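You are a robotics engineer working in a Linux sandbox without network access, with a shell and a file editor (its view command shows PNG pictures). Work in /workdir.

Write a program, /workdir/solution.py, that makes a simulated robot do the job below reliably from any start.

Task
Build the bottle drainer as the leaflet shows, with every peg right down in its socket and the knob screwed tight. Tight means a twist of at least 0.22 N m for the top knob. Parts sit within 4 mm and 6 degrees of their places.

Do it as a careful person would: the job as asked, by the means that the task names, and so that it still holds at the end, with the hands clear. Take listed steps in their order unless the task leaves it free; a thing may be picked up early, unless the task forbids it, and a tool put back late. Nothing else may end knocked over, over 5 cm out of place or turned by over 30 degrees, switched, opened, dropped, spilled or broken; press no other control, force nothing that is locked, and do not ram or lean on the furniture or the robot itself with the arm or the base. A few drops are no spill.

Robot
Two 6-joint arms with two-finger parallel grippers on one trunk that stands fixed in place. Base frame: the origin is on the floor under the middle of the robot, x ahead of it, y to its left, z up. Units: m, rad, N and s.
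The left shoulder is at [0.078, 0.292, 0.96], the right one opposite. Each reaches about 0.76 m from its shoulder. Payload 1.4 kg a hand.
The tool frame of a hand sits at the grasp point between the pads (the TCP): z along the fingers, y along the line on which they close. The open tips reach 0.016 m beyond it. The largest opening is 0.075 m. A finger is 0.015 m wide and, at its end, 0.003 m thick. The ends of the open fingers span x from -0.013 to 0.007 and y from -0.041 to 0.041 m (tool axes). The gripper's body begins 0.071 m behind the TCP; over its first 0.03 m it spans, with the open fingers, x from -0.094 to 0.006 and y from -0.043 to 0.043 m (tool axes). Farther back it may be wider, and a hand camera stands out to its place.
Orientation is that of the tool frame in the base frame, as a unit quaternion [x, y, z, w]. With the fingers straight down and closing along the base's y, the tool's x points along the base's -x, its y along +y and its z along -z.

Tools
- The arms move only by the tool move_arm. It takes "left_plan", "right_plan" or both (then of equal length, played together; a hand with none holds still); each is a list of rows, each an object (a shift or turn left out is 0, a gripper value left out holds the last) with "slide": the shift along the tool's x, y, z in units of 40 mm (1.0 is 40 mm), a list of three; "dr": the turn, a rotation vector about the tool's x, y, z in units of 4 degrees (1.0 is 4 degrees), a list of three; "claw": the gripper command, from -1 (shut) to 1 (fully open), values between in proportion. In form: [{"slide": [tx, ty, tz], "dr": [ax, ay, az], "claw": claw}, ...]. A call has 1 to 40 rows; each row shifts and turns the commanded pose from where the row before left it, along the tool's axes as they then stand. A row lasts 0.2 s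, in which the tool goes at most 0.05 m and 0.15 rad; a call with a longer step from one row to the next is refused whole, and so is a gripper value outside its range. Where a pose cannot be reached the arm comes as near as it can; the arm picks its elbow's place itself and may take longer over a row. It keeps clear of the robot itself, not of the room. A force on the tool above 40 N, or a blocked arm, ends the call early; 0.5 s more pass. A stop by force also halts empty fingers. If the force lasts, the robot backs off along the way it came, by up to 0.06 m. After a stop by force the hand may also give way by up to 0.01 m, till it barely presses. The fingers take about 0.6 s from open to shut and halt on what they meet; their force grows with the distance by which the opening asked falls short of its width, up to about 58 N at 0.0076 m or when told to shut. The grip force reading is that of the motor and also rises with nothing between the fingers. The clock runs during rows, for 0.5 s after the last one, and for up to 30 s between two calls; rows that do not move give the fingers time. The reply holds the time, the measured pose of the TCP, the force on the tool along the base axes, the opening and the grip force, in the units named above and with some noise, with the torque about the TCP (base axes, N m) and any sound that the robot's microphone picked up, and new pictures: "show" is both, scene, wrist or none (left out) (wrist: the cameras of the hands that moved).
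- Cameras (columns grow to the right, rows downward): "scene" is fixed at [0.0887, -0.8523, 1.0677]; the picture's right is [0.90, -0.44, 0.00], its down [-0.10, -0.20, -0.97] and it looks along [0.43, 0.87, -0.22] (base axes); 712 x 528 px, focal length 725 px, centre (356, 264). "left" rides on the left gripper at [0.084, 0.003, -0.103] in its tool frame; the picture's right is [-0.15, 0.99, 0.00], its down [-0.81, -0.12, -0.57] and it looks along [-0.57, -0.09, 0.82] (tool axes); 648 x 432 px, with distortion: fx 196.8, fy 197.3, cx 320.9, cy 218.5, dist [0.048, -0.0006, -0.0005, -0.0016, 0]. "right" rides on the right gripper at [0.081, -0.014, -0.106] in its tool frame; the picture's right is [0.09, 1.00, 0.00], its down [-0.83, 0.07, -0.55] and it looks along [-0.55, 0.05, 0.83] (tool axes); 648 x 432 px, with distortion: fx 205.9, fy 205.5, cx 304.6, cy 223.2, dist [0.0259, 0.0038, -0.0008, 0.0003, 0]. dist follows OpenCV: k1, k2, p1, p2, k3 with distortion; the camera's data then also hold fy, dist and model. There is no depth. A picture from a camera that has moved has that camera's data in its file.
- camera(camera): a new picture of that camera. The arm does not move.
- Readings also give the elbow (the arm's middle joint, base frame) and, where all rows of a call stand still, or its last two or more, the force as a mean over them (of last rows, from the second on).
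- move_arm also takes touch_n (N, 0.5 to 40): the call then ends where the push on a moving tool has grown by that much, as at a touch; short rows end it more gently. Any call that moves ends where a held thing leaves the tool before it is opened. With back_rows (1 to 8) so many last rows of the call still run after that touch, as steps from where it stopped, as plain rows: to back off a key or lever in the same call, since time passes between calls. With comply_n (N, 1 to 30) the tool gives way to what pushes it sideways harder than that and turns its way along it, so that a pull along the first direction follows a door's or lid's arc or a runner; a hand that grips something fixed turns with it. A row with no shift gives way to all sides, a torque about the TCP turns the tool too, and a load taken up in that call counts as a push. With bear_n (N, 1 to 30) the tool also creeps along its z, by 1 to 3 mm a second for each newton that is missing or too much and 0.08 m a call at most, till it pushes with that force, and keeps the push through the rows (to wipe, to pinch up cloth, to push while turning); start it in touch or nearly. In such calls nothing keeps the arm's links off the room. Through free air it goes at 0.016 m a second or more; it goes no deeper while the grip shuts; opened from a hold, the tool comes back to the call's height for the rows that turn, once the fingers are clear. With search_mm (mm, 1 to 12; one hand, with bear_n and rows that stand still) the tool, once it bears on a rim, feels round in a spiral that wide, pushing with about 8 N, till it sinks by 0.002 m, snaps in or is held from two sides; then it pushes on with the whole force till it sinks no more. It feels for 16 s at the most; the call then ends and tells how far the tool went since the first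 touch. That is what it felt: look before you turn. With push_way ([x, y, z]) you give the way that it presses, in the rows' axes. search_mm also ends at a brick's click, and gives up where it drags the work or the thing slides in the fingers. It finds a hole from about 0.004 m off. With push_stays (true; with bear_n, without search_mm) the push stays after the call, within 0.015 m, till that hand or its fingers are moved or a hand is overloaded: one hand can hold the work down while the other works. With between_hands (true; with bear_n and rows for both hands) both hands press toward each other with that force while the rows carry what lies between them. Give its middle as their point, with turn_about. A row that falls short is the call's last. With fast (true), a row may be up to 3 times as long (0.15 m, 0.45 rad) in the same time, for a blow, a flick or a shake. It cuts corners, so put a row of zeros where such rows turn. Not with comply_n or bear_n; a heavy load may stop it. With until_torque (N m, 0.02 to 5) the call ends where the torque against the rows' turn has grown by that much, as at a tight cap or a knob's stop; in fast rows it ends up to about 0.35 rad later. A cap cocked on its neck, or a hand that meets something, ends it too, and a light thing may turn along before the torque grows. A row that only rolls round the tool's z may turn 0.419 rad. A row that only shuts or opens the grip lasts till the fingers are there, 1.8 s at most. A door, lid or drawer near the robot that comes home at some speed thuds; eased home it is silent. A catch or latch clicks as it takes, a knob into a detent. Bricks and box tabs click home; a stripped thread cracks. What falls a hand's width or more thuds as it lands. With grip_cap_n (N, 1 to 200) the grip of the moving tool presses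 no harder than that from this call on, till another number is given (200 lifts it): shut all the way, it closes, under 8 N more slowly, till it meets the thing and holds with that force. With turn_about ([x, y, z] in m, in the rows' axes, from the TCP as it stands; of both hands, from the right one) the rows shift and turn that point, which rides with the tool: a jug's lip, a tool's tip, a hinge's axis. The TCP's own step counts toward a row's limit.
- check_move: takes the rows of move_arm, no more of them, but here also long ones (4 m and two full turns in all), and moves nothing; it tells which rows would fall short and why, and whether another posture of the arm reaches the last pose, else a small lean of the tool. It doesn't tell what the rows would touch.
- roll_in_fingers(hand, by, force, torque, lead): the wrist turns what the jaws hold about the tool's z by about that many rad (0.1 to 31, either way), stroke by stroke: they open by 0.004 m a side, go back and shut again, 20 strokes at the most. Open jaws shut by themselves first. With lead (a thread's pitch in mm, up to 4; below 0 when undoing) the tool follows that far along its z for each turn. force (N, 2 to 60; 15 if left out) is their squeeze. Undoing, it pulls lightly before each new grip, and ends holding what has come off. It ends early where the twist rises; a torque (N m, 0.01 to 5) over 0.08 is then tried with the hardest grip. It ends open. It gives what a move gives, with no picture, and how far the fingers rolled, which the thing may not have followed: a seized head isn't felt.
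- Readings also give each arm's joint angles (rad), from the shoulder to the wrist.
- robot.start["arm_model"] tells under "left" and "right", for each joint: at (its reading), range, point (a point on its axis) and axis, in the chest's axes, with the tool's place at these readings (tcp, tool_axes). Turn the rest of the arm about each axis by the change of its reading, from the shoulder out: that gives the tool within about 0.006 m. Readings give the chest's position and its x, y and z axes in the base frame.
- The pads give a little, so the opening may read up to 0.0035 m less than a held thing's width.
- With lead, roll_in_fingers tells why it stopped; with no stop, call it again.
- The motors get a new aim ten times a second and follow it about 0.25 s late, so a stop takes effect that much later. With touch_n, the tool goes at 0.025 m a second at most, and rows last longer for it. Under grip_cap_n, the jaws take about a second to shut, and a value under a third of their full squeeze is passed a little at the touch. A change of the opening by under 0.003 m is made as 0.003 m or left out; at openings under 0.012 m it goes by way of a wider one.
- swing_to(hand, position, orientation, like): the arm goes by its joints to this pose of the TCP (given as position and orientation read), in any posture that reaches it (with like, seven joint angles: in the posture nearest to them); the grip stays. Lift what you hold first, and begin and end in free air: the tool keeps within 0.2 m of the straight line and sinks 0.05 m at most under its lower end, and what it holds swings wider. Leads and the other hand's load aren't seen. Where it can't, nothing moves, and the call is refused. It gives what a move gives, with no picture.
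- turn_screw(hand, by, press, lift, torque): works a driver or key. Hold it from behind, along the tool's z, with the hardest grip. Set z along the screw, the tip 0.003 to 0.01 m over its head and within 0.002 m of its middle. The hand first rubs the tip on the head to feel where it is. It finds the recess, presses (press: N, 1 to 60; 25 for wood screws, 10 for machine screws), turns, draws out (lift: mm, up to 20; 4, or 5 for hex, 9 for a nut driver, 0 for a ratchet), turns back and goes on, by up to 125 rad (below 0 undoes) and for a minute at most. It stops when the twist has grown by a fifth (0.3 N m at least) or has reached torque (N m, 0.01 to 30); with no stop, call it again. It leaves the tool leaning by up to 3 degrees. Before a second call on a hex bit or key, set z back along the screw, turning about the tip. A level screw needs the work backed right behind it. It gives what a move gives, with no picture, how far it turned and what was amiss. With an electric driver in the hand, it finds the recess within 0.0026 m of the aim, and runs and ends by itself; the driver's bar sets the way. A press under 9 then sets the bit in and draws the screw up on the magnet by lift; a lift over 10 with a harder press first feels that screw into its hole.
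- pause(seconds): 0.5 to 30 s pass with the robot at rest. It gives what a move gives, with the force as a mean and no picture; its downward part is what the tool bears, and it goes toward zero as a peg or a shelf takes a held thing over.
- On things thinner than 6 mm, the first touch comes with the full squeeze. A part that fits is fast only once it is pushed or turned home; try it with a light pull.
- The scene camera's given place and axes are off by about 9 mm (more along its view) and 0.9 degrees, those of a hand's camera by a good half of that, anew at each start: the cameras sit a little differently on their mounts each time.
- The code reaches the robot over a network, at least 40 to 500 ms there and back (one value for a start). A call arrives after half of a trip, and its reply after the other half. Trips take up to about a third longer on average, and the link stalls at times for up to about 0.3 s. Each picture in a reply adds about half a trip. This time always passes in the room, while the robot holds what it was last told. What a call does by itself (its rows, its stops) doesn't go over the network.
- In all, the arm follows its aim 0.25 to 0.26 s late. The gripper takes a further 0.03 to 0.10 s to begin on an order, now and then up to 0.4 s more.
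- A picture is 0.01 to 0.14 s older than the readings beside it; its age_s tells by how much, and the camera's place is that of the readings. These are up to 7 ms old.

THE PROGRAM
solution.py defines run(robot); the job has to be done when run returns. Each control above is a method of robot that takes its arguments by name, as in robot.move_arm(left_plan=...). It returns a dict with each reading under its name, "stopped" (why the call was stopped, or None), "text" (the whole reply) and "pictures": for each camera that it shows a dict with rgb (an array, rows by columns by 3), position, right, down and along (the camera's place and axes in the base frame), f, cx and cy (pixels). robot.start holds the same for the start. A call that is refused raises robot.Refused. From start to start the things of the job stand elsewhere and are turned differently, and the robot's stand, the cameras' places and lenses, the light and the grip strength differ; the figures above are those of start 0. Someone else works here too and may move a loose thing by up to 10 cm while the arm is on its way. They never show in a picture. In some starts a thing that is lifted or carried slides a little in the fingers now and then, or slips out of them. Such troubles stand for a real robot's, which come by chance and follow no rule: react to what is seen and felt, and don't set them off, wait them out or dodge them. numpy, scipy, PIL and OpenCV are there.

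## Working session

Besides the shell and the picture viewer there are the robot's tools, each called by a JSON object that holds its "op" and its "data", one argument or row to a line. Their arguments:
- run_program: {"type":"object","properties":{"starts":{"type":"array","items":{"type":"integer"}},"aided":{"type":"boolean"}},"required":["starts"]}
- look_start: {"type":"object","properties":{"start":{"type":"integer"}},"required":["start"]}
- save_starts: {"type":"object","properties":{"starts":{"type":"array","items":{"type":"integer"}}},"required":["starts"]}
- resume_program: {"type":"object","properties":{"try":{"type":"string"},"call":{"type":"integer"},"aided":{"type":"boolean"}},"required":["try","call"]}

Start 0 reads:
time: 0.0
left_position: [0.3659, 0.1527, 0.9457]
left_orientation: [0.0, 1.0, 0.003, 0.005]
left_ft_force: [0.4, -0.5, 0.5]
left_ft_torque: [0.02, -0.02, 0.0]
left_finger_gap: 0.075
left_grip_force: 0.0
left_joint angles: [0.401, 0.415, 0.0, 1.457, 1.264, 1.58, 0.401]
left_elbow: [0.1761, 0.2509, 1.202]
right_position: [0.2653, -0.456, 0.9841]
right_orientation: [0.003, 1.0, -0.007, -0.004]
right_ft_force: [-0.1, -0.6, -0.9]
right_ft_torque: [0.0, -0.02, 0.01]
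right_finger_gap: 0.075
right_grip_force: 0.0
right_joint angles: [-0.55, 0.084, 0.0, 1.724, 1.333, 1.588, -0.545]
right_elbow: [0.0961, -0.322, 1.223]
chest position: [-0.0002, -0.0, 0.9599]
chest axes: [[1.0, 0.0, 0.0], [0.0, 1.0, 0.0], [0.0, 0.0, 1.0]]
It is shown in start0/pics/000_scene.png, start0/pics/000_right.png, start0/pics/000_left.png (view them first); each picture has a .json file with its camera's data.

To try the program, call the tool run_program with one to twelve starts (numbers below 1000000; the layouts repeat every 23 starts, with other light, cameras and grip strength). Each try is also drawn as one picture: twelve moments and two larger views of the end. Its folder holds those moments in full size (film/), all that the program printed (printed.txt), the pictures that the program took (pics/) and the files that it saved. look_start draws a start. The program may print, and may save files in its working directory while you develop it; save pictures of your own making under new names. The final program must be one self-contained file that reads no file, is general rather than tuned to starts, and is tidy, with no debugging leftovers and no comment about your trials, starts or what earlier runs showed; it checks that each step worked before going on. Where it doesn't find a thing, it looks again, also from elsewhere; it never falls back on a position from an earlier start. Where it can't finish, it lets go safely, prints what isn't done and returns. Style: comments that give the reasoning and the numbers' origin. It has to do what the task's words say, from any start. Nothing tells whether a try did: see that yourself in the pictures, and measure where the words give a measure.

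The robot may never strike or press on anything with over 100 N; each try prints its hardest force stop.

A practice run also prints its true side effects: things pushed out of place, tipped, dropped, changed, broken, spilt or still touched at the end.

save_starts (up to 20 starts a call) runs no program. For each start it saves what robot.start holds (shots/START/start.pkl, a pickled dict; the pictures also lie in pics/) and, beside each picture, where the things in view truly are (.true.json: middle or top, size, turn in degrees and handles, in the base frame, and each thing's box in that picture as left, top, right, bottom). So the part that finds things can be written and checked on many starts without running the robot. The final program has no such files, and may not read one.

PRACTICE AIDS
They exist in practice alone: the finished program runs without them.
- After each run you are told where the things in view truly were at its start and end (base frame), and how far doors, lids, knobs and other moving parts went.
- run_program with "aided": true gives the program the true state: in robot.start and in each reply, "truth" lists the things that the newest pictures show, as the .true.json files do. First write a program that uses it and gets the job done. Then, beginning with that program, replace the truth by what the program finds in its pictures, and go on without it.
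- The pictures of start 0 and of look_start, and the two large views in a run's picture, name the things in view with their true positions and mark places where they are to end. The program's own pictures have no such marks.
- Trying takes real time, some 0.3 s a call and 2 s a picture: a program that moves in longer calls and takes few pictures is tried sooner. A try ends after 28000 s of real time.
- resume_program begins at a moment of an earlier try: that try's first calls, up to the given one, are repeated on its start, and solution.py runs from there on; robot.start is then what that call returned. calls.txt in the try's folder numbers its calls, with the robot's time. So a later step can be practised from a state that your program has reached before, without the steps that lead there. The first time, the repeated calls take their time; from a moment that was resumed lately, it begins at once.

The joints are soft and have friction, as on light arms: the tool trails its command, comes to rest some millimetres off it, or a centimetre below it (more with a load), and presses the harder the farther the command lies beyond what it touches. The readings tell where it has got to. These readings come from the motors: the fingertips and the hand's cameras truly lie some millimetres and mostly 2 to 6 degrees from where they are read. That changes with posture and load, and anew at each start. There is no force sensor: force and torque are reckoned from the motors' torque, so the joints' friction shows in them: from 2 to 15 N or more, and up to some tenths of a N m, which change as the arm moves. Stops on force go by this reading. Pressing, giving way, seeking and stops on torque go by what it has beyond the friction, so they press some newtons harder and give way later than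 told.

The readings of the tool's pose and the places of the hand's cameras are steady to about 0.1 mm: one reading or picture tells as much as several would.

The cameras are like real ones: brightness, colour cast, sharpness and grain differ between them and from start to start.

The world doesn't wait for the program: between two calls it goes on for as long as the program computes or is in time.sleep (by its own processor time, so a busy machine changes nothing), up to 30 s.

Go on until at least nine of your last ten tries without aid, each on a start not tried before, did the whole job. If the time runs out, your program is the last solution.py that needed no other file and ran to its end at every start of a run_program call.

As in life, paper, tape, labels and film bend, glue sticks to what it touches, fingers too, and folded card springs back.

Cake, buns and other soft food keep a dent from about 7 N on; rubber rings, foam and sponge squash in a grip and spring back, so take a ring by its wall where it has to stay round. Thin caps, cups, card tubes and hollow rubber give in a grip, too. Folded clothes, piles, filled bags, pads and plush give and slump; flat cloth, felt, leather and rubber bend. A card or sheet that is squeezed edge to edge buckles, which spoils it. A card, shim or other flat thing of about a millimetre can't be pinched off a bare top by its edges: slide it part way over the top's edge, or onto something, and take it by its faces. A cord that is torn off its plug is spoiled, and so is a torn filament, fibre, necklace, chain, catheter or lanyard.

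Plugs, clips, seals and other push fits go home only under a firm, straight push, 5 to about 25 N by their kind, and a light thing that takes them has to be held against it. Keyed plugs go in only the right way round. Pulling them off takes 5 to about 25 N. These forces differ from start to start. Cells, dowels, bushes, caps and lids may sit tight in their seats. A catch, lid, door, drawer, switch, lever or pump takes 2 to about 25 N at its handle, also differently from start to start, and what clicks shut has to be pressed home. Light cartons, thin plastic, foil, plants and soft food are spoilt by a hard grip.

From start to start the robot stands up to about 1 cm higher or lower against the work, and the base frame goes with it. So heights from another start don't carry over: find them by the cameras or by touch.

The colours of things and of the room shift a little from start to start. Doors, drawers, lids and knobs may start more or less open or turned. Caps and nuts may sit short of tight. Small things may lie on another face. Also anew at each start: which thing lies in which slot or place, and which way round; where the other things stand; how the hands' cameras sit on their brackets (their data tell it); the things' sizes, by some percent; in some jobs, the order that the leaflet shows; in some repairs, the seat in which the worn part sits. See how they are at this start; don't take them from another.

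```bash
cd /workdir && ls -laR . | head -50 && cat start0/pics/*.json
```

```text
.:
total 16
drwxr-xr-x  4 agent agent 4096 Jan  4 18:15 .
drwxr-xr-x 22 root  root  4096 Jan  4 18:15 ..
drwxr-xr-x  2 agent agent 4096 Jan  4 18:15 pics
drwxr-xr-x  3 agent agent 4096 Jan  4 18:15 start0

./pics:
total 8
drwxr-xr-x 2 agent agent 4096 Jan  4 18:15 .
drwxr-xr-x 4 agent agent 4096 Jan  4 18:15 ..

./start0:
total 12
drwxr-xr-x 3 agent agent 4096 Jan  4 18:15 .
drwxr-xr-x 4 agent agent 4096 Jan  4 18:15 ..
drwxr-xr-x 2 agent agent 4096 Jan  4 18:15 pics

./start0/pics:
total 1264
drwxr-xr-x 2 agent agent   4096 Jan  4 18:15 .
drwxr-xr-x 3 agent agent   4096 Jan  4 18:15 ..
-rw-r--r-- 1 agent agent    277 Jan  1  1970 000_left.json
-rw-r--r-- 1 agent agent 370822 Jan  1  1970 000_left.png
-rw-r--r-- 1 agent agent    277 Jan  1  1970 000_right.json
-rw-r--r-- 1 agent agent 345572 Jan  1  1970 000_right.png
-rw-r--r-- 1 agent agent    199 Jan  1  1970 000_scene.json
-rw-r--r-- 1 agent agent 552101 Jan  1  1970 000_scene.png
{"position": [0.2806, 0.154, 1.0488], "right": [0.1456, 0.9893, 0.0022], "down": [0.8061, -0.1199, 0.5795], "along": [0.5735, -0.0826, -0.8149], "f": 196.8, "cx": 320.9, "cy": 218.5, "fy": 197.3, "dist": [0.048, -0.0006, -0.0005, -0.0016, 0], "model": "radial", "age_s": 0.036}{"position": [0.1849, -0.4685, 1.0906], "right": [-0.0825, 0.9965, -0.011], "down": [0.8356, 0.0752, 0.5443], "along": [0.5433, 0.0357, -0.8388], "f": 205.9, "cx": 304.6, "cy": 223.2, "fy": 205.5, "dist": [0.0259, 0.0038, -0.0008, 0.0003, 0], "model": "radial", "age_s": 0.037}{"position": [0.0887, -0.8523, 1.0677], "right": [0.8972, -0.4416, 0.0], "down": [-0.0992, -0.2016, -0.9744], "along": [0.4303, 0.8743, -0.2246], "f": 725.3, "cx": 356.0, "cy": 264.0, "age_s": 0.037}
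```

View /workdir/start0/pics/000_scene.png

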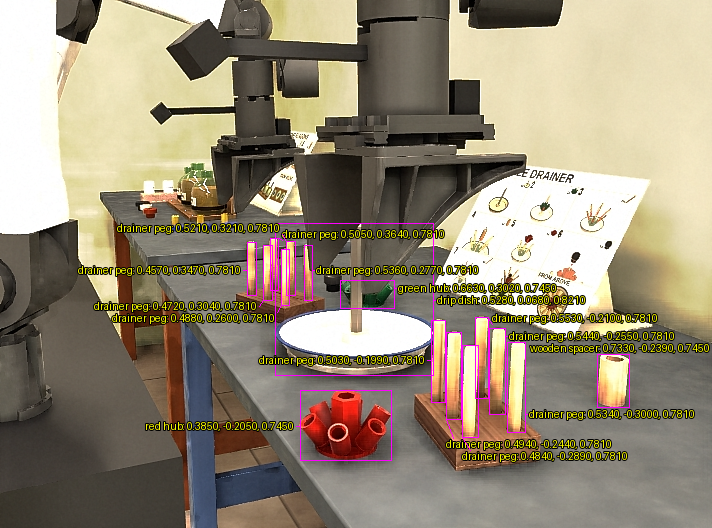

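View /workdir/start0/pics/000_right.png

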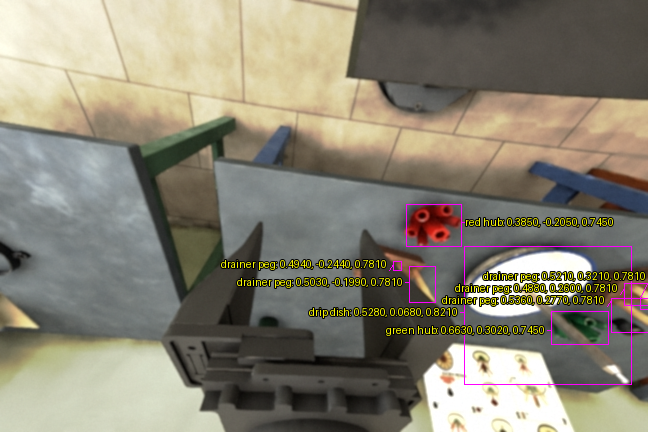

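View /workdir/start0/pics/000_left.png

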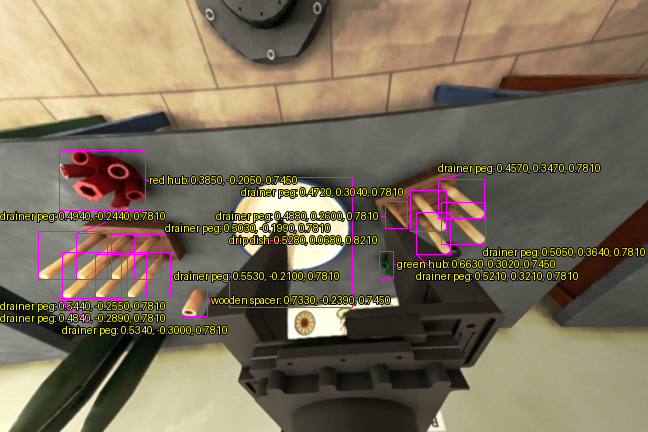

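{"op": "save_starts", "data": {
  "starts": [0,1,2,3,4,5,6,7,8,9,10,11,12,13,14,15,16,17,18,19]
}}

```text
shots/0: start.pkl, pics/000_scene.true.json, pics/000_right.true.json, pics/000_left.true.json
shots/1: start.pkl, pics/000_scene.true.json, pics/000_right.true.json, pics/000_left.true.json
shots/2: start.pkl, pics/000_scene.true.json, pics/000_right.true.json, pics/000_left.true.json
shots/3: start.pkl, pics/000_scene.true.json, pics/000_right.true.json, pics/000_left.true.json
shots/4: start.pkl, pics/000_scene.true.json, pics/000_right.true.json, pics/000_left.true.json
shots/5: start.pkl, pics/000_scene.true.json, pics/000_right.true.json, pics/000_left.true.json
shots/6: start.pkl, pics/000_scene.true.json, pics/000_right.true.json, pics/000_left.true.json
shots/7: start.pkl, pics/000_scene.true.json, pics/000_right.true.json, pics/000_left.true.json
shots/8: start.pkl, pics/000_scene.true.json, pics/000_right.true.json, pics/000_left.true.json
shots/9: start.pkl, pics/000_scene.true.json, pics/000_right.true.json, pics/000_left.true.json
shots/10: start.pkl, pics/000_scene.true.json, pics/000_right.true.json, pics/000_left.true.json
shots/11: start.pkl, pics/000_scene.true.json, pics/000_right.true.json, pics/000_left.true.json
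shots/12: start.pkl, pics/000_scene.true.json, pics/000_right.true.json, pics/000_left.true.json
shots/13: start.pkl, pics/000_scene.true.json, pics/000_right.true.json, pics/000_left.true.json
shots/14: start.pkl, pics/000_scene.true.json, pics/000_right.true.json, pics/000_left.true.json
shots/15: start.pkl, pics/000_scene.true.json, pics/000_right.true.json, pics/000_left.true.json
shots/16: start.pkl, pics/000_scene.true.json, pics/000_right.true.json, pics/000_left.true.json
shots/17: start.pkl, pics/000_scene.true.json, pics/000_right.true.json, pics/000_left.true.json
shots/18: start.pkl, pics/000_scene.true.json, pics/000_right.true.json, pics/000_left.true.json
shots/19: start.pkl, pics/000_scene.true.json, pics/000_right.true.json, pics/000_left.true.json
```

{"op": "look_start", "data": {
  "start": 1
}}

```text
time: 0.0
left_position: [0.2707, 0.4517, 0.9732]
left_orientation: [-0.003, 1.0, 0.005, -0.005]
left_ft_force: [-0.3, -1.0, 0.5]
left_ft_torque: [-0.01, -0.01, 0.01]
left_finger_gap: 0.0749
left_grip_force: 0.0
left_joint angles: [-0.531, 0.098, 0.0, 1.752, 1.295, 1.585, -0.524]
left_elbow: [0.0989, 0.323, 1.2231]
right_position: [0.3571, -0.171, 0.948]
right_orientation: [0.0, 1.0, 0.01, 0.006]
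right_ft_force: [-0.8, 0.7, 0.7]
right_ft_torque: [-0.01, -0.03, -0.01]
right_finger_gap: 0.0749
right_grip_force: 0.1
right_joint angles: [0.356, 0.344, 0.0, 1.546, 1.234, 1.557, 0.354]
right_elbow: [0.1619, -0.262, 1.2093]
chest position: [-0.0001, -0.0001, 0.96]
chest axes: [[1.0, 0.0, 0.0], [0.0, 1.0, 0.0], [0.0, 0.0, 1.0]]
pictures: runs/002_start1/pics/000_scene.png, runs/002_start1/pics/000_right.png, runs/002_start1/pics/000_left.png
```

```bash
cd /workdir && ls -R shots/0 runs && cat shots/0/pics/000_scene.true.json && nproc && free -g && python3 -c "import cv2,scipy,numpy;print(cv2.__version__,scipy.__version__,numpy.__version__)"; pip list 2>/dev/null
```

```text
runs:
002_start1

runs/002_start1:
pics

runs/002_start1/pics:
000_left.json
000_left.png
000_right.json
000_right.png
000_scene.json
000_scene.png

shots/0:
pics
start.pkl

shots/0/pics:
000_left.json
000_left.png
000_left.true.json
000_right.json
000_right.png
000_right.true.json
000_scene.json
000_scene.png
000_scene.true.json
{"time_s": 0.0, "things": [{"name": "drip dish", "centre": [0.528, 0.068, 0.821], "size": [0.238, 0.238, 0.208], "yaw": 103.0, "tilt": 0, "foot_top_z": [0.717, 0.925], "box": [275, 223, 433, 375]}, {"name": "green hub", "centre": [0.663, 0.302, 0.745], "size": [0.103, 0.092, 0.056], "yaw": 139.0, "tilt": 0, "foot_top_z": [0.717, 0.773], "box": [340, 280, 394, 308]}, {"name": "red hub", "centre": [0.385, -0.205, 0.745], "size": [0.092, 0.103, 0.056], "yaw": -156.0, "tilt": 0, "foot_top_z": [0.717, 0.773], "box": [300, 390, 391, 460]}, {"name": "drainer peg", "centre": [0.457, 0.347, 0.781], "size": [0.013, 0.013, 0.118], "yaw": 25.0, "tilt": 0, "foot_top_z": [0.722, 0.84], "box": [247, 242, 256, 295]}, {"name": "drainer peg", "centre": [0.505, 0.364, 0.781], "size": [0.013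, 0.013, 0.118], "yaw": 122.0, "tilt": 0, "foot_top_z": [0.722, 0.84], "box": [270, 238, 278, 290]}, {"name": "drainer peg", "centre": [0.472, 0.304, 0.781], "size": [0.013, 0.013, 0.118], "yaw": -92.0, "tilt": 0, "foot_top_z": [0.722, 0.84], "box": [263, 245, 272, 300]}, {"name": "drainer peg", "centre": [0.521, 0.321, 0.781], "size": [0.013, 0.013, 0.118], "yaw": 155.0, "tilt": 0, "foot_top_z": [0.722, 0.84], "box": [286, 241, 295, 295]}, {"name": "drainer peg", "centre": [0.488, 0.26, 0.781], "size": [0.013, 0.013, 0.118], "yaw": -114.0, "tilt": 0, "foot_top_z": [0.722, 0.84], "box": [281, 249, 289, 305]}, {"name": "drainer peg", "centre": [0.536, 0.277, 0.781], "size": [0.013, 0.013, 0.118], "yaw": 56.0, "tilt": 0, "foot_top_z": [0.722, 0.84], "box": [304, 245, 312, 300]}, {"name": "drainer peg", "centre": [0.503, -0.199, 0.781], "size": [0.013, 0.013, 0.118], "yaw": 107.0, "tilt": 0, "foot_top_z": [0.722, 0.84], "box": [431, 320, 445, 402]}, {"name": "drainer peg", "centre": [0.553, -0.21, 0.781], "size": [0.013, 0.013, 0.118], "yaw": 155.0, "tilt": 0, "foot_top_z": [0.722, 0.84], "box": [475, 317, 488, 398]}, {"name": "drainer peg", "centre": [0.494, -0.244, 0.781], "size": [0.013, 0.013, 0.118], "yaw": -107.0, "tilt": 0, "foot_top_z": [0.722, 0.84], "box": [446, 332, 461, 419]}, {"name": "drainer peg", "centre": [0.544, -0.255, 0.781], "size": [0.013, 0.013, 0.118], "yaw": 65.0, "tilt": 0, "foot_top_z": [0.722, 0.84], "box": [489, 328, 505, 414]}, {"name": "drainer peg", "centre": [0.484, -0.289, 0.781], "size": [0.013, 0.013, 0.118], "yaw": 137.0, "tilt": 0, "foot_top_z": [0.722, 0.84], "box": [462, 345, 478, 437]}, {"name": "drainer peg", "centre": [0.534, -0.3, 0.781], "size": [0.013, 0.013, 0.118], "yaw": 88.0, "tilt": 0, "foot_top_z": [0.722, 0.84], "box": [507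, 342, 525, 432]}, {"name": "wooden spacer", "centre": [0.733, -0.239, 0.745], "size": [0.033, 0.033, 0.056], "yaw": 170.0, "tilt": 0, "foot_top_z": [0.717, 0.773], "box": [597, 354, 629, 407]}]}2
               total        used        free      shared  buff/cache   available
Mem:               3           0           3           0           0           3
Swap:              0           0           0
4.12.0 1.16.1 2.3.5
```

View /workdir/runs/002_start1/pics/000_scene.png

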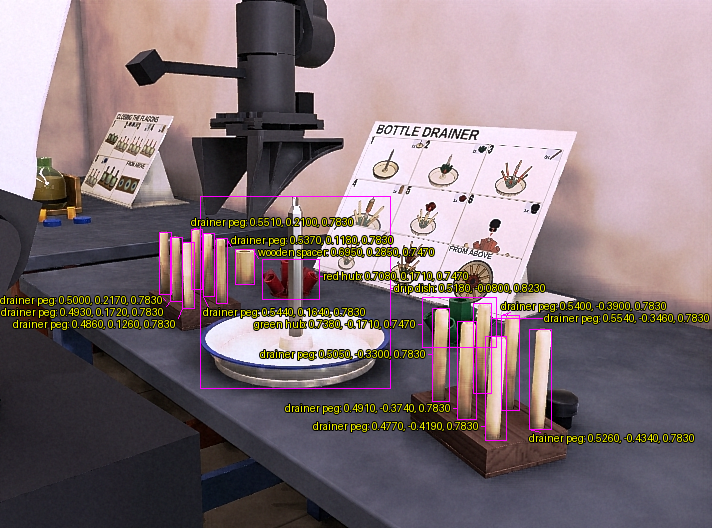

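View /workdir/shots/0/pics/000_scene.png

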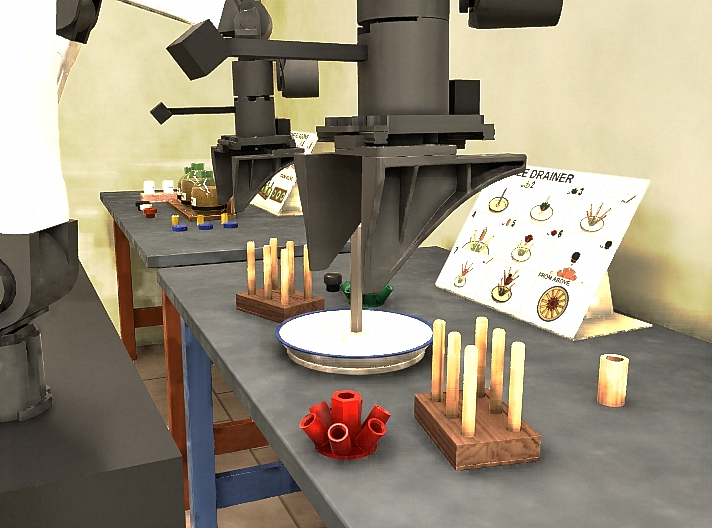

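```bash
cd /workdir && mkdir -p dev && cat > dev/lay.py <<'E'
import json,glob,pickle,numpy as np
for s in range(23):
    th={}
    try:
        for c in ['scene','left','right']:
            for t in json.load(open(f'shots/{s}/pics/000_{c}.true.json'))['things']:
                th[(t['name'],tuple(t['centre']))]=t
    except FileNotFoundError: continue
    st=pickle.load(open(f'shots/{s}/start.pkl','rb'))
    print('==',s,'scene',np.round(st['pictures']['scene']['position'],3),np.round(st['pictures']['scene']['along'],2),st['pictures']['scene']['f'],st['pictures']['scene']['rgb'].shape,'L',st['left_position'],'R',st['right_position'])
    pegs=[]
    for k,t in sorted(th.items()):
        if 'peg' in k[0]: pegs.append(t); continue
        print('   ',t['name'],t['centre'],t['size'],t['yaw'],t['tilt'],t['foot_top_z'],{a:b for a,b in t.items() if a not in('name','centre','size','yaw','tilt','foot_top_z','box')})
    P=np.array([p['centre'] for p in pegs])
    print('    pegs',len(pegs),pegs[0]['size'],pegs[0]['foot_top_z'],P[P[:,1]>0].mean(0).round(3),P[P[:,1]<0].mean(0).round(3))
E
python3 dev/lay.py
python3 - <<'E'
import pickle
st=pickle.load(open('/workdir/shots/0/start.pkl','rb'))
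for k,v in st.items():
    if k=='pictures':
        for c,p in v.items(): print(c,{a:(b if a!='rgb' else b.shape) for a,b in p.items()})
    else: print(k,v)
E
```

```text
== 0 scene [ 0.089 -0.852  1.068] [ 0.43  0.87 -0.22] 725.3 (528, 712, 3) L [0.3659, 0.1527, 0.9457] R [0.2653, -0.456, 0.9841]
    drip dish [0.528, 0.068, 0.821] [0.238, 0.238, 0.208] 103.0 0 [0.717, 0.925] {}
    green hub [0.663, 0.302, 0.745] [0.103, 0.092, 0.056] 139.0 0 [0.717, 0.773] {}
    red hub [0.385, -0.205, 0.745] [0.092, 0.103, 0.056] -156.0 0 [0.717, 0.773] {}
    wooden spacer [0.733, -0.239, 0.745] [0.033, 0.033, 0.056] 170.0 0 [0.717, 0.773] {}
    pegs 12 [0.013, 0.013, 0.118] [0.722, 0.84] [0.496 0.312 0.781] [ 0.519 -0.249  0.781]
== 1 scene [-0.041 -0.77   1.058] [ 0.67  0.71 -0.21] 725.3 (528, 712, 3) L [0.2707, 0.4517, 0.9732] R [0.3571, -0.171, 0.948]
    drip dish [0.518, -0.08, 0.823] [0.239, 0.239, 0.209] -175.0 0 [0.718, 0.928] {}
    green hub [0.738, -0.171, 0.747] [0.103, 0.092, 0.057] 77.0 0 [0.719, 0.775] {}
    red hub [0.708, 0.171, 0.747] [0.092, 0.103, 0.057] 151.0 0 [0.719, 0.775] {}
    wooden spacer [0.695, 0.285, 0.747] [0.033, 0.033, 0.057] -108.0 0 [0.718, 0.775] {}
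    pegs 12 [0.013, 0.013, 0.119] [0.724, 0.842] [0.519 0.168 0.783] [ 0.516 -0.382  0.783]
== 2 scene [0.308 1.28  1.262] [ 0.19 -0.93 -0.32] 725.3 (528, 712, 3) L [0.2689, 0.4528, 0.9778] R [0.2545, -0.4723, 1.0044]
    drip dish [0.556, 0.007, 0.829] [0.25, 0.25, 0.219] -116.0 0 [0.719, 0.938] {}
    green hub [0.638, -0.206, 0.749] [0.108, 0.097, 0.059] 43.0 0 [0.719, 0.778] {}
    red hub [0.648, 0.182, 0.749] [0.097, 0.108, 0.059] -68.0 0 [0.719, 0.778] {}
    wooden spacer [0.723, -0.314, 0.749] [0.035, 0.035, 0.059] 106.0 0 [0.719, 0.778] {}
    pegs 12 [0.014, 0.014, 0.124] [0.724, 0.849] [0.459 0.246 0.787] [ 0.463 -0.225  0.787]
== 3 scene [-0.065 -0.803  1.208] [ 0.57  0.73 -0.37] 643.9 (528, 712, 3) L [0.2715, 0.4568, 1.0002] R [0.317, -0.5345, 0.9513]
    drip dish [0.462, -0.093, 0.822] [0.23, 0.23, 0.201] -29.0 0 [0.722, 0.923] {}
    green hub [0.539, 0.405, 0.749] [0.099, 0.089, 0.054] 17.0 0 [0.722, 0.776] {}
    red hub [0.695, -0.3, 0.749] [0.089, 0.099, 0.054] 17.0 0 [0.722, 0.776] {}
    wooden spacer [0.62, 0.268, 0.749] [0.032, 0.032, 0.054] -124.0 0 [0.722, 0.776] {}
    pegs 12 [0.013, 0.013, 0.114] [0.727, 0.841] [0.475 0.174 0.784] [ 0.485 -0.329  0.784]
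== 4 scene [ 0.076 -0.815  1.255] [ 0.34  0.82 -0.46] 649.4 (528, 712, 3) L [0.3569, 0.4785, 0.944] R [0.3228, -0.2278, 1.0103]
    drip dish [0.527, -0.038, 0.812] [0.222, 0.222, 0.194] -177.0 0 [0.715, 0.91] {}
    green hub [0.632, 0.203, 0.742] [0.096, 0.086, 0.053] 110.0 0 [0.715, 0.768] {}
    red hub [0.478, -0.244, 0.742] [0.086, 0.096, 0.053] -137.0 0 [0.715, 0.768] {}
    wooden spacer [0.535, -0.44, 0.742] [0.031, 0.031, 0.053] 101.0 0 [0.715, 0.768] {}
    pegs 12 [0.012, 0.012, 0.11] [0.72, 0.83] [0.491 0.239 0.775] [ 0.309 -0.265  0.775]
== 5 scene [-0.117 -1.068  1.42 ] [ 0.42  0.78 -0.47] 725.3 (528, 712, 3) L [0.3665, 0.1548, 0.9425] R [0.3455, -0.191, 0.9415]
    drip dish [0.501, -0.036, 0.817] [0.237, 0.237, 0.207] -97.0 0 [0.714, 0.921] {}
    green hub [0.661, -0.255, 0.742] [0.102, 0.091, 0.056] 87.0 0 [0.714, 0.77] {}
    red hub [0.614, 0.155, 0.742] [0.091, 0.102, 0.056] 56.0 0 [0.714, 0.77] {}
    wooden spacer [0.468, 0.112, 0.742] [0.033, 0.033, 0.056] -105.0 0 [0.714, 0.77] {}
    pegs 12 [0.013, 0.013, 0.117] [0.719, 0.836] [0.417 0.204 0.778] [ 0.393 -0.323  0.778]
== 6 scene [-0.226  1.499  1.442] [ 0.43 -0.84 -0.34] 725.3 (528, 712, 3) L [0.3294, 0.2224, 0.9521] R [0.3064, -0.1292, 0.9981]
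    drip dish [0.501, -0.002, 0.827] [0.233, 0.233, 0.203] -105.0 0 [0.725, 0.929] {}
    green hub [0.644, 0.202, 0.753] [0.1, 0.09, 0.055] 130.0 0 [0.725, 0.78] {}
    red hub [0.729, -0.055, 0.753] [0.09, 0.1, 0.055] -105.0 0 [0.725, 0.78] {}
    wooden spacer [0.398, 0.219, 0.753] [0.032, 0.032, 0.055] 15.0 0 [0.725, 0.78] {}
    pegs 12 [0.013, 0.013, 0.115] [0.73, 0.845] [0.502 0.242 0.788] [ 0.416 -0.245  0.788]
== 7 scene [0.386 1.329 1.102] [ 0.16 -0.97 -0.17] 725.3 (528, 712, 3) L [0.3386, 0.5133, 0.9434] R [0.2533, -0.4718, 1.0058]
    drip dish [0.7, -0.118, 0.818] [0.24, 0.24, 0.21] 80.0 0 [0.713, 0.922] {}
    green hub [0.694, 0.306, 0.741] [0.103, 0.093, 0.057] 167.0 0 [0.713, 0.77] {}
    red hub [0.498, -0.428, 0.741] [0.093, 0.103, 0.057] 151.0 0 [0.713, 0.77] {}
    wooden spacer [0.472, 0.056, 0.741] [0.033, 0.033, 0.057] -64.0 0 [0.713, 0.77] {}
    pegs 12 [0.013, 0.013, 0.119] [0.718, 0.837] [0.575 0.187 0.777] [ 0.482 -0.236  0.777]
== 8 scene [0.414 0.879 1.092] [ 0.11 -0.96 -0.27] 715.6 (528, 712, 3) L [0.2961, 0.404, 0.964] R [0.2127, -0.5105, 0.9849]
    drip dish [0.498, -0.079, 0.819] [0.246, 0.246, 0.215] 175.0 0 [0.711, 0.927] {}
    green hub [0.709, -0.099, 0.74] [0.106, 0.095, 0.058] -176.0 0 [0.711, 0.77] {}
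    red hub [0.715, 0.231, 0.74] [0.095, 0.106, 0.058] -47.0 0 [0.711, 0.77] {}
    wooden spacer [0.703, -0.498, 0.74] [0.034, 0.034, 0.058] 90.0 0 [0.711, 0.77] {}
    pegs 12 [0.014, 0.014, 0.122] [0.717, 0.839] [0.523 0.179 0.778] [ 0.49  -0.39   0.778]
== 9 scene [-0.079 -1.21   1.112] [ 0.45  0.88 -0.17] 725.3 (528, 712, 3) L [0.2838, 0.433, 0.9551] R [0.2369, -0.4919, 1.0087]
    drip dish [0.525, -0.076, 0.826] [0.219, 0.219, 0.191] 67.0 0 [0.73, 0.921] {}
    green hub [0.65, 0.177, 0.756] [0.094, 0.084, 0.052] -29.0 0 [0.73, 0.782] {}
    red hub [0.644, -0.296, 0.756] [0.084, 0.094, 0.052] -112.0 0 [0.73, 0.782] {}
    wooden spacer [0.542, -0.246, 0.756] [0.03, 0.03, 0.052] 128.0 0 [0.73, 0.782] {}
    pegs 12 [0.012, 0.012, 0.108] [0.735, 0.843] [0.503 0.187 0.789] [ 0.435 -0.284  0.789]
== 10 scene [ 0.008 -0.745  1.1  ] [ 0.59  0.75 -0.28] 666.3 (528, 712, 3) L [0.3515, 0.4946, 0.949] R [0.2999, -0.1426, 1.0061]
    drip dish [0.463, -0.101, 0.826] [0.246, 0.246, 0.215] 106.0 0 [0.719, 0.934] {}
    green hub [0.66, 0.106, 0.748] [0.106, 0.095, 0.058] 45.0 0 [0.719, 0.777] {}
    red hub [0.73, -0.125, 0.748] [0.095, 0.106, 0.058] 87.0 0 [0.719, 0.777] {}
    wooden spacer [0.587, 0.218, 0.748] [0.034, 0.034, 0.058] 131.0 0 [0.719, 0.777] {}
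    pegs 12 [0.014, 0.014, 0.122] [0.724, 0.846] [0.518 0.127 0.785] [ 0.481 -0.38   0.785]
== 11 scene [-0.042 -0.917  1.065] [ 0.45  0.88 -0.17] 694.3 (528, 712, 3) L [0.311, 0.1212, 0.9573] R [0.2413, -0.4863, 1.0092]
    drip dish [0.475, -0.047, 0.83] [0.232, 0.232, 0.203] -98.0 0 [0.728, 0.931] {}
    green hub [0.558, 0.22, 0.756] [0.1, 0.09, 0.055] -166.0 0 [0.729, 0.783] {}
    red hub [0.543, -0.272, 0.756] [0.09, 0.1, 0.055] 81.0 0 [0.729, 0.783] {}
    wooden spacer [0.67, -0.298, 0.756] [0.032, 0.032, 0.055] 100.0 0 [0.728, 0.783] {}
    pegs 12 [0.013, 0.013, 0.115] [0.733, 0.848] [0.34  0.241 0.791] [ 0.396 -0.277  0.791]
== 12 scene [0.387 0.848 1.214] [ 0.13 -0.92 -0.37] 626.2 (528, 712, 3) L [0.2881, 0.4213, 0.9537] R [0.2296, -0.4977, 0.9786]
    drip dish [0.584, -0.067, 0.836] [0.243, 0.243, 0.213] -83.0 0 [0.73, 0.942] {}
    green hub [0.64, 0.221, 0.758] [0.105, 0.094, 0.058] 178.0 0 [0.73, 0.787] {}
    red hub [0.71, -0.33, 0.758] [0.094, 0.105, 0.058] 96.0 0 [0.73, 0.787] {}
    wooden spacer [0.616, -0.392, 0.758] [0.034, 0.034, 0.058] 164.0 0 [0.73, 0.787] {}
    pegs 12 [0.014, 0.014, 0.121] [0.735, 0.855] [0.467 0.192 0.795] [ 0.49  -0.334  0.795]
== 13 scene [0.15  0.864 1.302] [ 0.28 -0.84 -0.45] 643.0 (528, 712, 3) L [0.3161, 0.1016, 0.9716] R [0.3348, -0.2101, 0.9797]
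    drip dish [0.602, -0.205, 0.818] [0.241, 0.241, 0.211] -175.0 0 [0.713, 0.924] {}
    green hub [0.675, -0.404, 0.742] [0.104, 0.093, 0.057] -21.0 0 [0.713, 0.77] {}
    red hub [0.295, -0.08, 0.742] [0.093, 0.104, 0.057] -44.0 0 [0.713, 0.77] {}
    wooden spacer [0.442, 0.024, 0.742] [0.033, 0.033, 0.057] -27.0 0 [0.713, 0.77] {}
    pegs 12 [0.013, 0.013, 0.119] [0.718, 0.838] [0.416 0.17  0.778] [ 0.319 -0.27   0.778]
== 14 scene [0.166 0.873 1.116] [ 0.42 -0.86 -0.29] 642.5 (528, 712, 3) L [0.3087, 0.1373, 0.9835] R [0.2715, -0.4507, 1.0037]
    drip dish [0.481, 0.071, 0.819] [0.217, 0.217, 0.19] -48.0 0 [0.724, 0.914] {}
    green hub [0.629, -0.188, 0.75] [0.093, 0.084, 0.051] 65.0 0 [0.724, 0.775] {}
    red hub [0.613, 0.404, 0.75] [0.084, 0.093, 0.051] 172.0 0 [0.724, 0.775] {}
    wooden spacer [0.673, -0.3, 0.75] [0.03, 0.03, 0.051] -44.0 0 [0.724, 0.775] {}
    pegs 12 [0.012, 0.012, 0.108] [0.728, 0.836] [0.452 0.334 0.782] [ 0.478 -0.192  0.782]
== 15 scene [-0.6   -1.898  1.594] [ 0.47  0.82 -0.33] 725.3 (528, 712, 3) L [0.2896, 0.4237, 0.9566] R [0.232, -0.5026, 1.0085]
    drip dish [0.595, -0.077, 0.828] [0.225, 0.225, 0.197] -104.0 0 [0.729, 0.926] {}
    green hub [0.639, 0.211, 0.756] [0.097, 0.087, 0.053] 86.0 0 [0.73, 0.783] {}
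    red hub [0.5, -0.515, 0.756] [0.087, 0.097, 0.053] -70.0 0 [0.73, 0.783] {}
    wooden spacer [0.626, -0.322, 0.756] [0.031, 0.031, 0.053] 75.0 0 [0.73, 0.783] {}
    pegs 12 [0.013, 0.013, 0.112] [0.734, 0.846] [0.415 0.17  0.79 ] [ 0.494 -0.312  0.79 ]
== 16 scene [0.084 1.112 1.226] [ 0.36 -0.88 -0.3 ] 725.3 (528, 712, 3) L [0.3492, 0.1825, 0.9517] R [0.3342, -0.5165, 0.9521]
    drip dish [0.626, -0.054, 0.823] [0.228, 0.228, 0.2] -66.0 0 [0.723, 0.923] {}
    green hub [0.65, -0.518, 0.75] [0.098, 0.088, 0.054] -173.0 0 [0.723, 0.777] {}
    red hub [0.703, 0.227, 0.75] [0.088, 0.098, 0.054] -142.0 0 [0.723, 0.777] {}
    wooden spacer [0.615, 0.375, 0.75] [0.031, 0.031, 0.054] -18.0 0 [0.723, 0.777] {}
    pegs 12 [0.013, 0.013, 0.113] [0.728, 0.841] [0.427 0.176 0.785] [ 0.45  -0.299  0.785]
== 17 scene [ 0.16  -0.981  1.075] [ 0.3   0.91 -0.27] 704.8 (528, 712, 3) L [0.2894, 0.4169, 0.9945] R [0.2266, -0.5012, 1.0]
    drip dish [0.527, -0.103, 0.83] [0.236, 0.236, 0.206] -41.0 0 [0.727, 0.933] {}
    green hub [0.418, -0.515, 0.755] [0.101, 0.091, 0.056] -23.0 0 [0.727, 0.783] {}
    red hub [0.611, 0.199, 0.755] [0.091, 0.101, 0.056] -103.0 0 [0.727, 0.783] {}
    wooden spacer [0.556, -0.283, 0.755] [0.033, 0.033, 0.056] 78.0 0 [0.727, 0.783] {}
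    pegs 12 [0.013, 0.013, 0.117] [0.732, 0.849] [0.459 0.187 0.791] [ 0.432 -0.345  0.791]
== 18 scene [-0.031  0.817  1.06 ] [ 0.5  -0.84 -0.19] 725.3 (528, 712, 3) L [0.3635, 0.4756, 0.9499] R [0.2327, -0.4964, 0.998]
    drip dish [0.543, -0.049, 0.817] [0.223, 0.223, 0.195] -97.0 0 [0.719, 0.914] {}
    green hub [0.611, 0.169, 0.745] [0.096, 0.086, 0.053] -11.0 0 [0.719, 0.772] {}
    red hub [0.753, -0.235, 0.745] [0.086, 0.096, 0.053] 117.0 0 [0.719, 0.772] {}
    wooden spacer [0.627, -0.407, 0.745] [0.031, 0.031, 0.053] 102.0 0 [0.719, 0.772] {}
    pegs 12 [0.013, 0.013, 0.111] [0.724, 0.834] [0.438 0.153 0.779] [ 0.453 -0.247  0.779]
== 19 scene [-0.35  -1.304  1.476] [ 0.51  0.78 -0.37] 725.3 (528, 712, 3) L [0.2809, 0.4368, 1.0123] R [0.3528, -0.1774, 0.9493]
    drip dish [0.547, -0.051, 0.825] [0.239, 0.239, 0.209] -116.0 0 [0.721, 0.93] {}
    green hub [0.704, 0.268, 0.749] [0.103, 0.092, 0.057] 134.0 0 [0.721, 0.777] {}
    red hub [0.303, -0.108, 0.749] [0.092, 0.103, 0.057] -139.0 0 [0.721, 0.777] {}
    wooden spacer [0.628, -0.369, 0.749] [0.033, 0.033, 0.057] -68.0 0 [0.721, 0.777] {}
    pegs 12 [0.013, 0.013, 0.119] [0.726, 0.845] [0.558 0.24  0.785] [ 0.441 -0.285  0.785]
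stopped None
text time: 0.0
left_position: [0.3659, 0.1527, 0.9457]
left_orientation: [0.0, 1.0, 0.003, 0.005]
left_ft_force: [0.4, -0.5, 0.5]
left_ft_torque: [0.02, -0.02, 0.0]
left_finger_gap: 0.075
left_grip_force: 0.0
left_joint angles: [0.401, 0.415, 0.0, 1.457, 1.264, 1.58, 0.401]
left_elbow: [0.1761, 0.2509, 1.202]
right_position: [0.2653, -0.456, 0.9841]
right_orientation: [0.003, 1.0, -0.007, -0.004]
right_ft_force: [-0.1, -0.6, -0.9]
right_ft_torque: [0.0, -0.02, 0.01]
right_finger_gap: 0.075
right_grip_force: 0.0
right_joint angles: [-0.55, 0.084, 0.0, 1.724, 1.333, 1.588, -0.545]
right_elbow: [0.0961, -0.322, 1.223]
chest position: [-0.0002, -0.0, 0.9599]
chest axes: [[1.0, 0.0, 0.0], [0.0, 1.0, 0.0], [0.0, 0.0, 1.0]]
time 0.0
left_position [0.3659, 0.1527, 0.9457]
left_orientation [0.0, 1.0, 0.003, 0.005]
left_ft_force [0.4, -0.5, 0.5]
left_ft_torque [0.02, -0.02, 0.0]
left_finger_gap 0.075
left_grip_force 0.0
left_joint angles [0.401, 0.415, 0.0, 1.457, 1.264, 1.58, 0.401]
left_elbow [0.1761, 0.2509, 1.202]
right_position [0.2653, -0.456, 0.9841]
right_orientation [0.003, 1.0, -0.007, -0.004]
right_ft_force [-0.1, -0.6, -0.9]
right_ft_torque [0.0, -0.02, 0.01]
right_finger_gap 0.075
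right_grip_force 0.0
right_joint angles [-0.55, 0.084, 0.0, 1.724, 1.333, 1.588, -0.545]
right_elbow [0.0961, -0.322, 1.223]
chest position [-0.0002, -0.0, 0.9599]
chest axes [[1.0, 0.0, 0.0], [0.0, 1.0, 0.0], [0.0, 0.0, 1.0]]
scene {'position': array([ 0.0887, -0.8523,  1.0677]), 'right': array([ 0.8972, -0.4416,  0.    ]), 'down': array([-0.0992, -0.2016, -0.9744]), 'along': array([ 0.4303,  0.8743, -0.2246]), 'f': 725.3, 'cx': 356.0, 'cy': 264.0, 'age_s': 0.037, 'rgb': (528, 712, 3)}
right {'position': array([ 0.1849, -0.4685,  1.0906]), 'right': array([-0.0825,  0.9965, -0.011 ]), 'down': array([0.8356, 0.0752, 0.5443]), 'along': array([ 0.5433,  0.0357, -0.8388]), 'f': 205.9, 'cx': 304.6, 'cy': 223.2, 'fy': 205.5, 'dist': array([ 0.0259,  0.0038, -0.0008,  0.0003,  0.    ]), 'model': 'radial', 'age_s': 0.037, 'rgb': (432, 648, 3)}
left {'position': array([0.2806, 0.154 , 1.0488]), 'right': array([0.1456, 0.9893, 0.0022]), 'down': array([ 0.8061, -0.1199,  0.5795]), 'along': array([ 0.5735, -0.0826, -0.8149]), 'f': 196.8, 'cx': 320.9, 'cy': 218.5, 'fy': 197.3, 'dist': array([ 0.048 , -0.0006, -0.0005, -0.0016,  0.    ]), 'model': 'radial', 'age_s': 0.036, 'rgb': (432, 648, 3)}
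arm_model {'left': {'at': [0.40195, 0.41469, 0.0, 1.45665, 1.26309, 1.57935, 0.40125], 'range': [[-2.58309, 3.01942], [-1.53589, 2.05949], [0.0, 0.0], [0.03491, 3.05433], [-1.53589, 1.53589], [0.03491, 3.10669], [-2.05949, 2.05949]], 'point': [[0.06, 0.3, -0.0409], [0.0784, 0.2922, 0.0], [0.0784, 0.2922, 0.0], [0.1763, 0.2505, 0.2416], [0.408, 0.1521, 0.2264], [0.4449, 0.1364, 0.1527], [0.4089, 0.1521, 0.1171]], 'axis': [[0.0, 0.0, -1.0], [0.3912, 0.9203, 0.0], [0.0, 0.0, 0.0], [0.3912, 0.9203, 0.0], [0.3912, 0.9203, 0.0], [0.9203, -0.3912, 0.0071], [-0.0099, -0.005, 0.9999]], 'slides': [False, False, False, False, False, False, False], 'tcp': [0.3661, 0.1527, -0.0143], 'tool_axes': [[-1.0, 0.0007, -0.0099], [0.0006, 1.0, 0.005], [0.0099, 0.005, -0.9999]]}, 'right': {'at': [-0.54978, 0.08308, 0.0, 1.72421, 1.3343, 1.5879, -0.54402], 'range': [[-2.58309, 3.01942], [-1.53589, 2.05949], [0.0, 0.0], [0.03491, 3.05433], [-1.53589, 1.53589], [0.03491, 3.10669], [-2.05949, 2.05949]], 'point': [[0.06, -0.3, -0.0409], [0.0771, -0.3104, 0.0], [0.0771, -0.3104, 0.0], [0.0957, -0.3219, 0.2631], [0.3108, -0.4537, 0.264], [0.3445, -0.4743, 0.19], [0.3105, -0.4542, 0.1547]], 'axis': [[0.0, 0.0, 1.0], [0.5225, 0.8526, 0.0], [0.0, 0.0, 0.0], [0.5225, 0.8526, 0.0], [0.5225, 0.8526, 0.0], [-0.8526, 0.5225, -0.0001], [-0.0088, -0.0146, -0.9999]], 'slides': [False, False, False, False, False, False, False], 'tcp': [0.2653, -0.4559, 0.0241], 'tool_axes': [[-0.9999, 0.0059, 0.0087], [0.0058, 0.9999, -0.0147], [-0.0088, -0.0146, -0.9999]]}}
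```

{"op": "save_starts", "data": {
  "starts": [20,21,22,23,24,25,26,27,28,29,30,31,32,33,34,35,36,37,38,39]
}}

```text
shots/20: start.pkl, pics/000_scene.true.json, pics/000_right.true.json, pics/000_left.true.json
shots/21: start.pkl, pics/000_scene.true.json, pics/000_right.true.json, pics/000_left.true.json
shots/22: start.pkl, pics/000_scene.true.json, pics/000_right.true.json, pics/000_left.true.json
shots/23: start.pkl, pics/000_scene.true.json, pics/000_right.true.json, pics/000_left.true.json
shots/24: start.pkl, pics/000_scene.true.json, pics/000_right.true.json, pics/000_left.true.json
shots/25: start.pkl, pics/000_scene.true.json, pics/000_right.true.json, pics/000_left.true.json
shots/26: start.pkl, pics/000_scene.true.json, pics/000_right.true.json, pics/000_left.true.json
shots/27: start.pkl, pics/000_scene.true.json, pics/000_right.true.json, pics/000_left.true.json
shots/28: start.pkl, pics/000_scene.true.json, pics/000_right.true.json, pics/000_left.true.json
shots/29: start.pkl, pics/000_scene.true.json, pics/000_right.true.json, pics/000_left.true.json
shots/30: start.pkl, pics/000_scene.true.json, pics/000_right.true.json, pics/000_left.true.json
shots/31: start.pkl, pics/000_scene.true.json, pics/000_right.true.json, pics/000_left.true.json
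shots/32: start.pkl, pics/000_scene.true.json, pics/000_right.true.json, pics/000_left.true.json
shots/33: start.pkl, pics/000_scene.true.json, pics/000_right.true.json, pics/000_left.true.json
shots/34: start.pkl, pics/000_scene.true.json, pics/000_right.true.json, pics/000_left.true.json
shots/35: start.pkl, pics/000_scene.true.json, pics/000_right.true.json, pics/000_left.true.json
shots/36: start.pkl, pics/000_scene.true.json, pics/000_right.true.json, pics/000_left.true.json
shots/37: start.pkl, pics/000_scene.true.json, pics/000_right.true.json, pics/000_left.true.json
shots/38: start.pkl, pics/000_scene.true.json, pics/000_right.true.json, pics/000_left.true.json
shots/39: start.pkl, pics/000_scene.true.json, pics/000_right.true.json, pics/000_left.true.json
```

```bash
cd /workdir && sed -i 's/range(23)/range(20,27)/' dev/lay.py && python3 dev/lay.py; python3 - <<'E'
import cv2,numpy as np
for k in range(4):
    ims=[]
    for s in range(k*6,k*6+6):
        im=cv2.imread(f'shots/{s}/pics/000_scene.png')
        cv2.putText(im,str(s),(10,30),0,1,(0,0,255),2)
        ims.append(im)
    cv2.imwrite(f'dev/m{k}.jpg',np.vstack([np.hstack(ims[:3]),np.hstack(ims[3:])]),[1,90])
im=cv2.imread('shots/1/pics/000_scene.png')
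src=np.float32([[374,121],[577,131],[505,325],[315,270]])
H=cv2.getPerspectiveTransform(src,np.float32([[20,20],[1220,20],[1220,1020],[20,1020]]))
cv2.imwrite('dev/leaf.png',cv2.warpPerspective(im,H,(1240,1040),flags=cv2.INTER_CUBIC))
E
```

```text
== 20 scene [0.29  0.782 1.117] [ 0.16 -0.94 -0.3 ] 646.1 (528, 712, 3) L [0.3187, 0.0983, 0.9661] R [0.3568, -0.1677, 0.9415]
    drip dish [0.526, -0.074, 0.82] [0.245, 0.245, 0.214] -20.0 0 [0.713, 0.927] {}
    green hub [0.28, 0.03, 0.742] [0.105, 0.095, 0.058] 139.0 0 [0.713, 0.771] {}
    red hub [0.552, -0.337, 0.742] [0.095, 0.105, 0.058] -143.0 0 [0.713, 0.771] {}
    wooden spacer [0.662, 0.119, 0.742] [0.034, 0.034, 0.058] -108.0 0 [0.713, 0.771] {}
    pegs 12 [0.014, 0.014, 0.121] [0.718, 0.839] [0.417 0.203 0.779] [ 0.302 -0.334  0.779]
== 21 scene [-0.022 -0.786  1.223] [ 0.49  0.78 -0.38] 725.3 (528, 712, 3) L [0.2718, 0.4464, 0.9922] R [0.3127, -0.545, 0.9471]
    drip dish [0.632, -0.088, 0.813] [0.219, 0.219, 0.192] -174.0 0 [0.717, 0.909] {}
    green hub [0.58, 0.162, 0.743] [0.094, 0.085, 0.052] -147.0 0 [0.717, 0.769] {}
    red hub [0.691, -0.268, 0.743] [0.085, 0.094, 0.052] 170.0 0 [0.717, 0.769] {}
    wooden spacer [0.484, -0.11, 0.743] [0.03, 0.03, 0.052] -102.0 0 [0.717, 0.769] {}
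    pegs 12 [0.012, 0.012, 0.109] [0.722, 0.831] [0.45  0.216 0.776] [ 0.472 -0.25   0.776]
== 22 scene [0.308 0.019 1.873] [ 0.2  -0.05 -0.98] 470.9 (528, 712, 3) L [0.2871, 0.4268, 0.996] R [0.286, -0.5669, 0.9463]
    drip dish [0.551, -0.066, 0.815] [0.224, 0.224, 0.196] -169.0 0 [0.717, 0.913] {}
    green hub [0.379, -0.281, 0.744] [0.096, 0.086, 0.053] -169.0 0 [0.717, 0.77] {}
    red hub [0.567, 0.334, 0.744] [0.086, 0.096, 0.053] 112.0 0 [0.717, 0.77] {}
    wooden spacer [0.626, -0.286, 0.744] [0.031, 0.031, 0.053] 69.0 0 [0.717, 0.77] {}
    pegs 12 [0.013, 0.013, 0.111] [0.722, 0.833] [0.507 0.152 0.778] [ 0.495 -0.314  0.778]
== 23 scene [-0.063  1.057  1.295] [ 0.5  -0.79 -0.36] 725.3 (528, 712, 3) L [0.3084, 0.1337, 1.0059] R [0.3362, -0.52, 0.9469]
    drip dish [0.528, 0.068, 0.821] [0.238, 0.238, 0.208] 103.0 0 [0.717, 0.925] {}
    green hub [0.663, 0.302, 0.745] [0.103, 0.092, 0.056] 139.0 0 [0.717, 0.773] {}
    red hub [0.385, -0.205, 0.745] [0.092, 0.103, 0.056] -156.0 0 [0.717, 0.773] {}
    wooden spacer [0.733, -0.239, 0.745] [0.033, 0.033, 0.056] 170.0 0 [0.717, 0.773] {}
    pegs 12 [0.013, 0.013, 0.118] [0.722, 0.84] [0.496 0.312 0.781] [ 0.519 -0.249  0.781]
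== 24 scene [-0.069 -1.073  1.292] [ 0.5   0.79 -0.35] 725.3 (528, 712, 3) L [0.3395, 0.5093, 0.9486] R [0.3635, -0.1574, 0.9481]
    drip dish [0.518, -0.08, 0.823] [0.239, 0.239, 0.209] -175.0 0 [0.718, 0.928] {}
    green hub [0.738, -0.171, 0.747] [0.103, 0.092, 0.057] 77.0 0 [0.719, 0.775] {}
    red hub [0.708, 0.171, 0.747] [0.092, 0.103, 0.057] 151.0 0 [0.719, 0.775] {}
    wooden spacer [0.695, 0.285, 0.747] [0.033, 0.033, 0.057] -108.0 0 [0.718, 0.775] {}
    pegs 12 [0.013, 0.013, 0.119] [0.724, 0.842] [0.519 0.168 0.783] [ 0.516 -0.382  0.783]
== 25 scene [0.367 0.956 1.114] [ 0.2  -0.94 -0.29] 551.1 (528, 712, 3) L [0.269, 0.4529, 1.0108] R [0.3185, -0.5386, 0.9483]
    drip dish [0.556, 0.007, 0.829] [0.25, 0.25, 0.219] -116.0 0 [0.719, 0.938] {}
    green hub [0.638, -0.206, 0.749] [0.108, 0.097, 0.059] 43.0 0 [0.719, 0.778] {}
    red hub [0.648, 0.182, 0.749] [0.097, 0.108, 0.059] -68.0 0 [0.719, 0.778] {}
    wooden spacer [0.723, -0.314, 0.749] [0.035, 0.035, 0.059] 106.0 0 [0.719, 0.778] {}
    pegs 12 [0.014, 0.014, 0.124] [0.724, 0.849] [0.459 0.246 0.787] [ 0.463 -0.225  0.787]
== 26 scene [-0.123 -0.752  1.077] [ 0.66  0.71 -0.24] 589.1 (528, 712, 3) L [0.2714, 0.4567, 0.9809] R [0.3614, -0.1599, 0.9503]
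    drip dish [0.462, -0.093, 0.822] [0.23, 0.23, 0.201] -29.0 0 [0.722, 0.923] {}
    green hub [0.539, 0.405, 0.749] [0.099, 0.089, 0.054] 17.0 0 [0.722, 0.776] {}
    red hub [0.695, -0.3, 0.749] [0.089, 0.099, 0.054] 17.0 0 [0.722, 0.776] {}
    wooden spacer [0.62, 0.268, 0.749] [0.032, 0.032, 0.054] -124.0 0 [0.722, 0.776] {}
    pegs 12 [0.013, 0.013, 0.114] [0.727, 0.841] [0.475 0.174 0.784] [ 0.485 -0.329  0.784]
```

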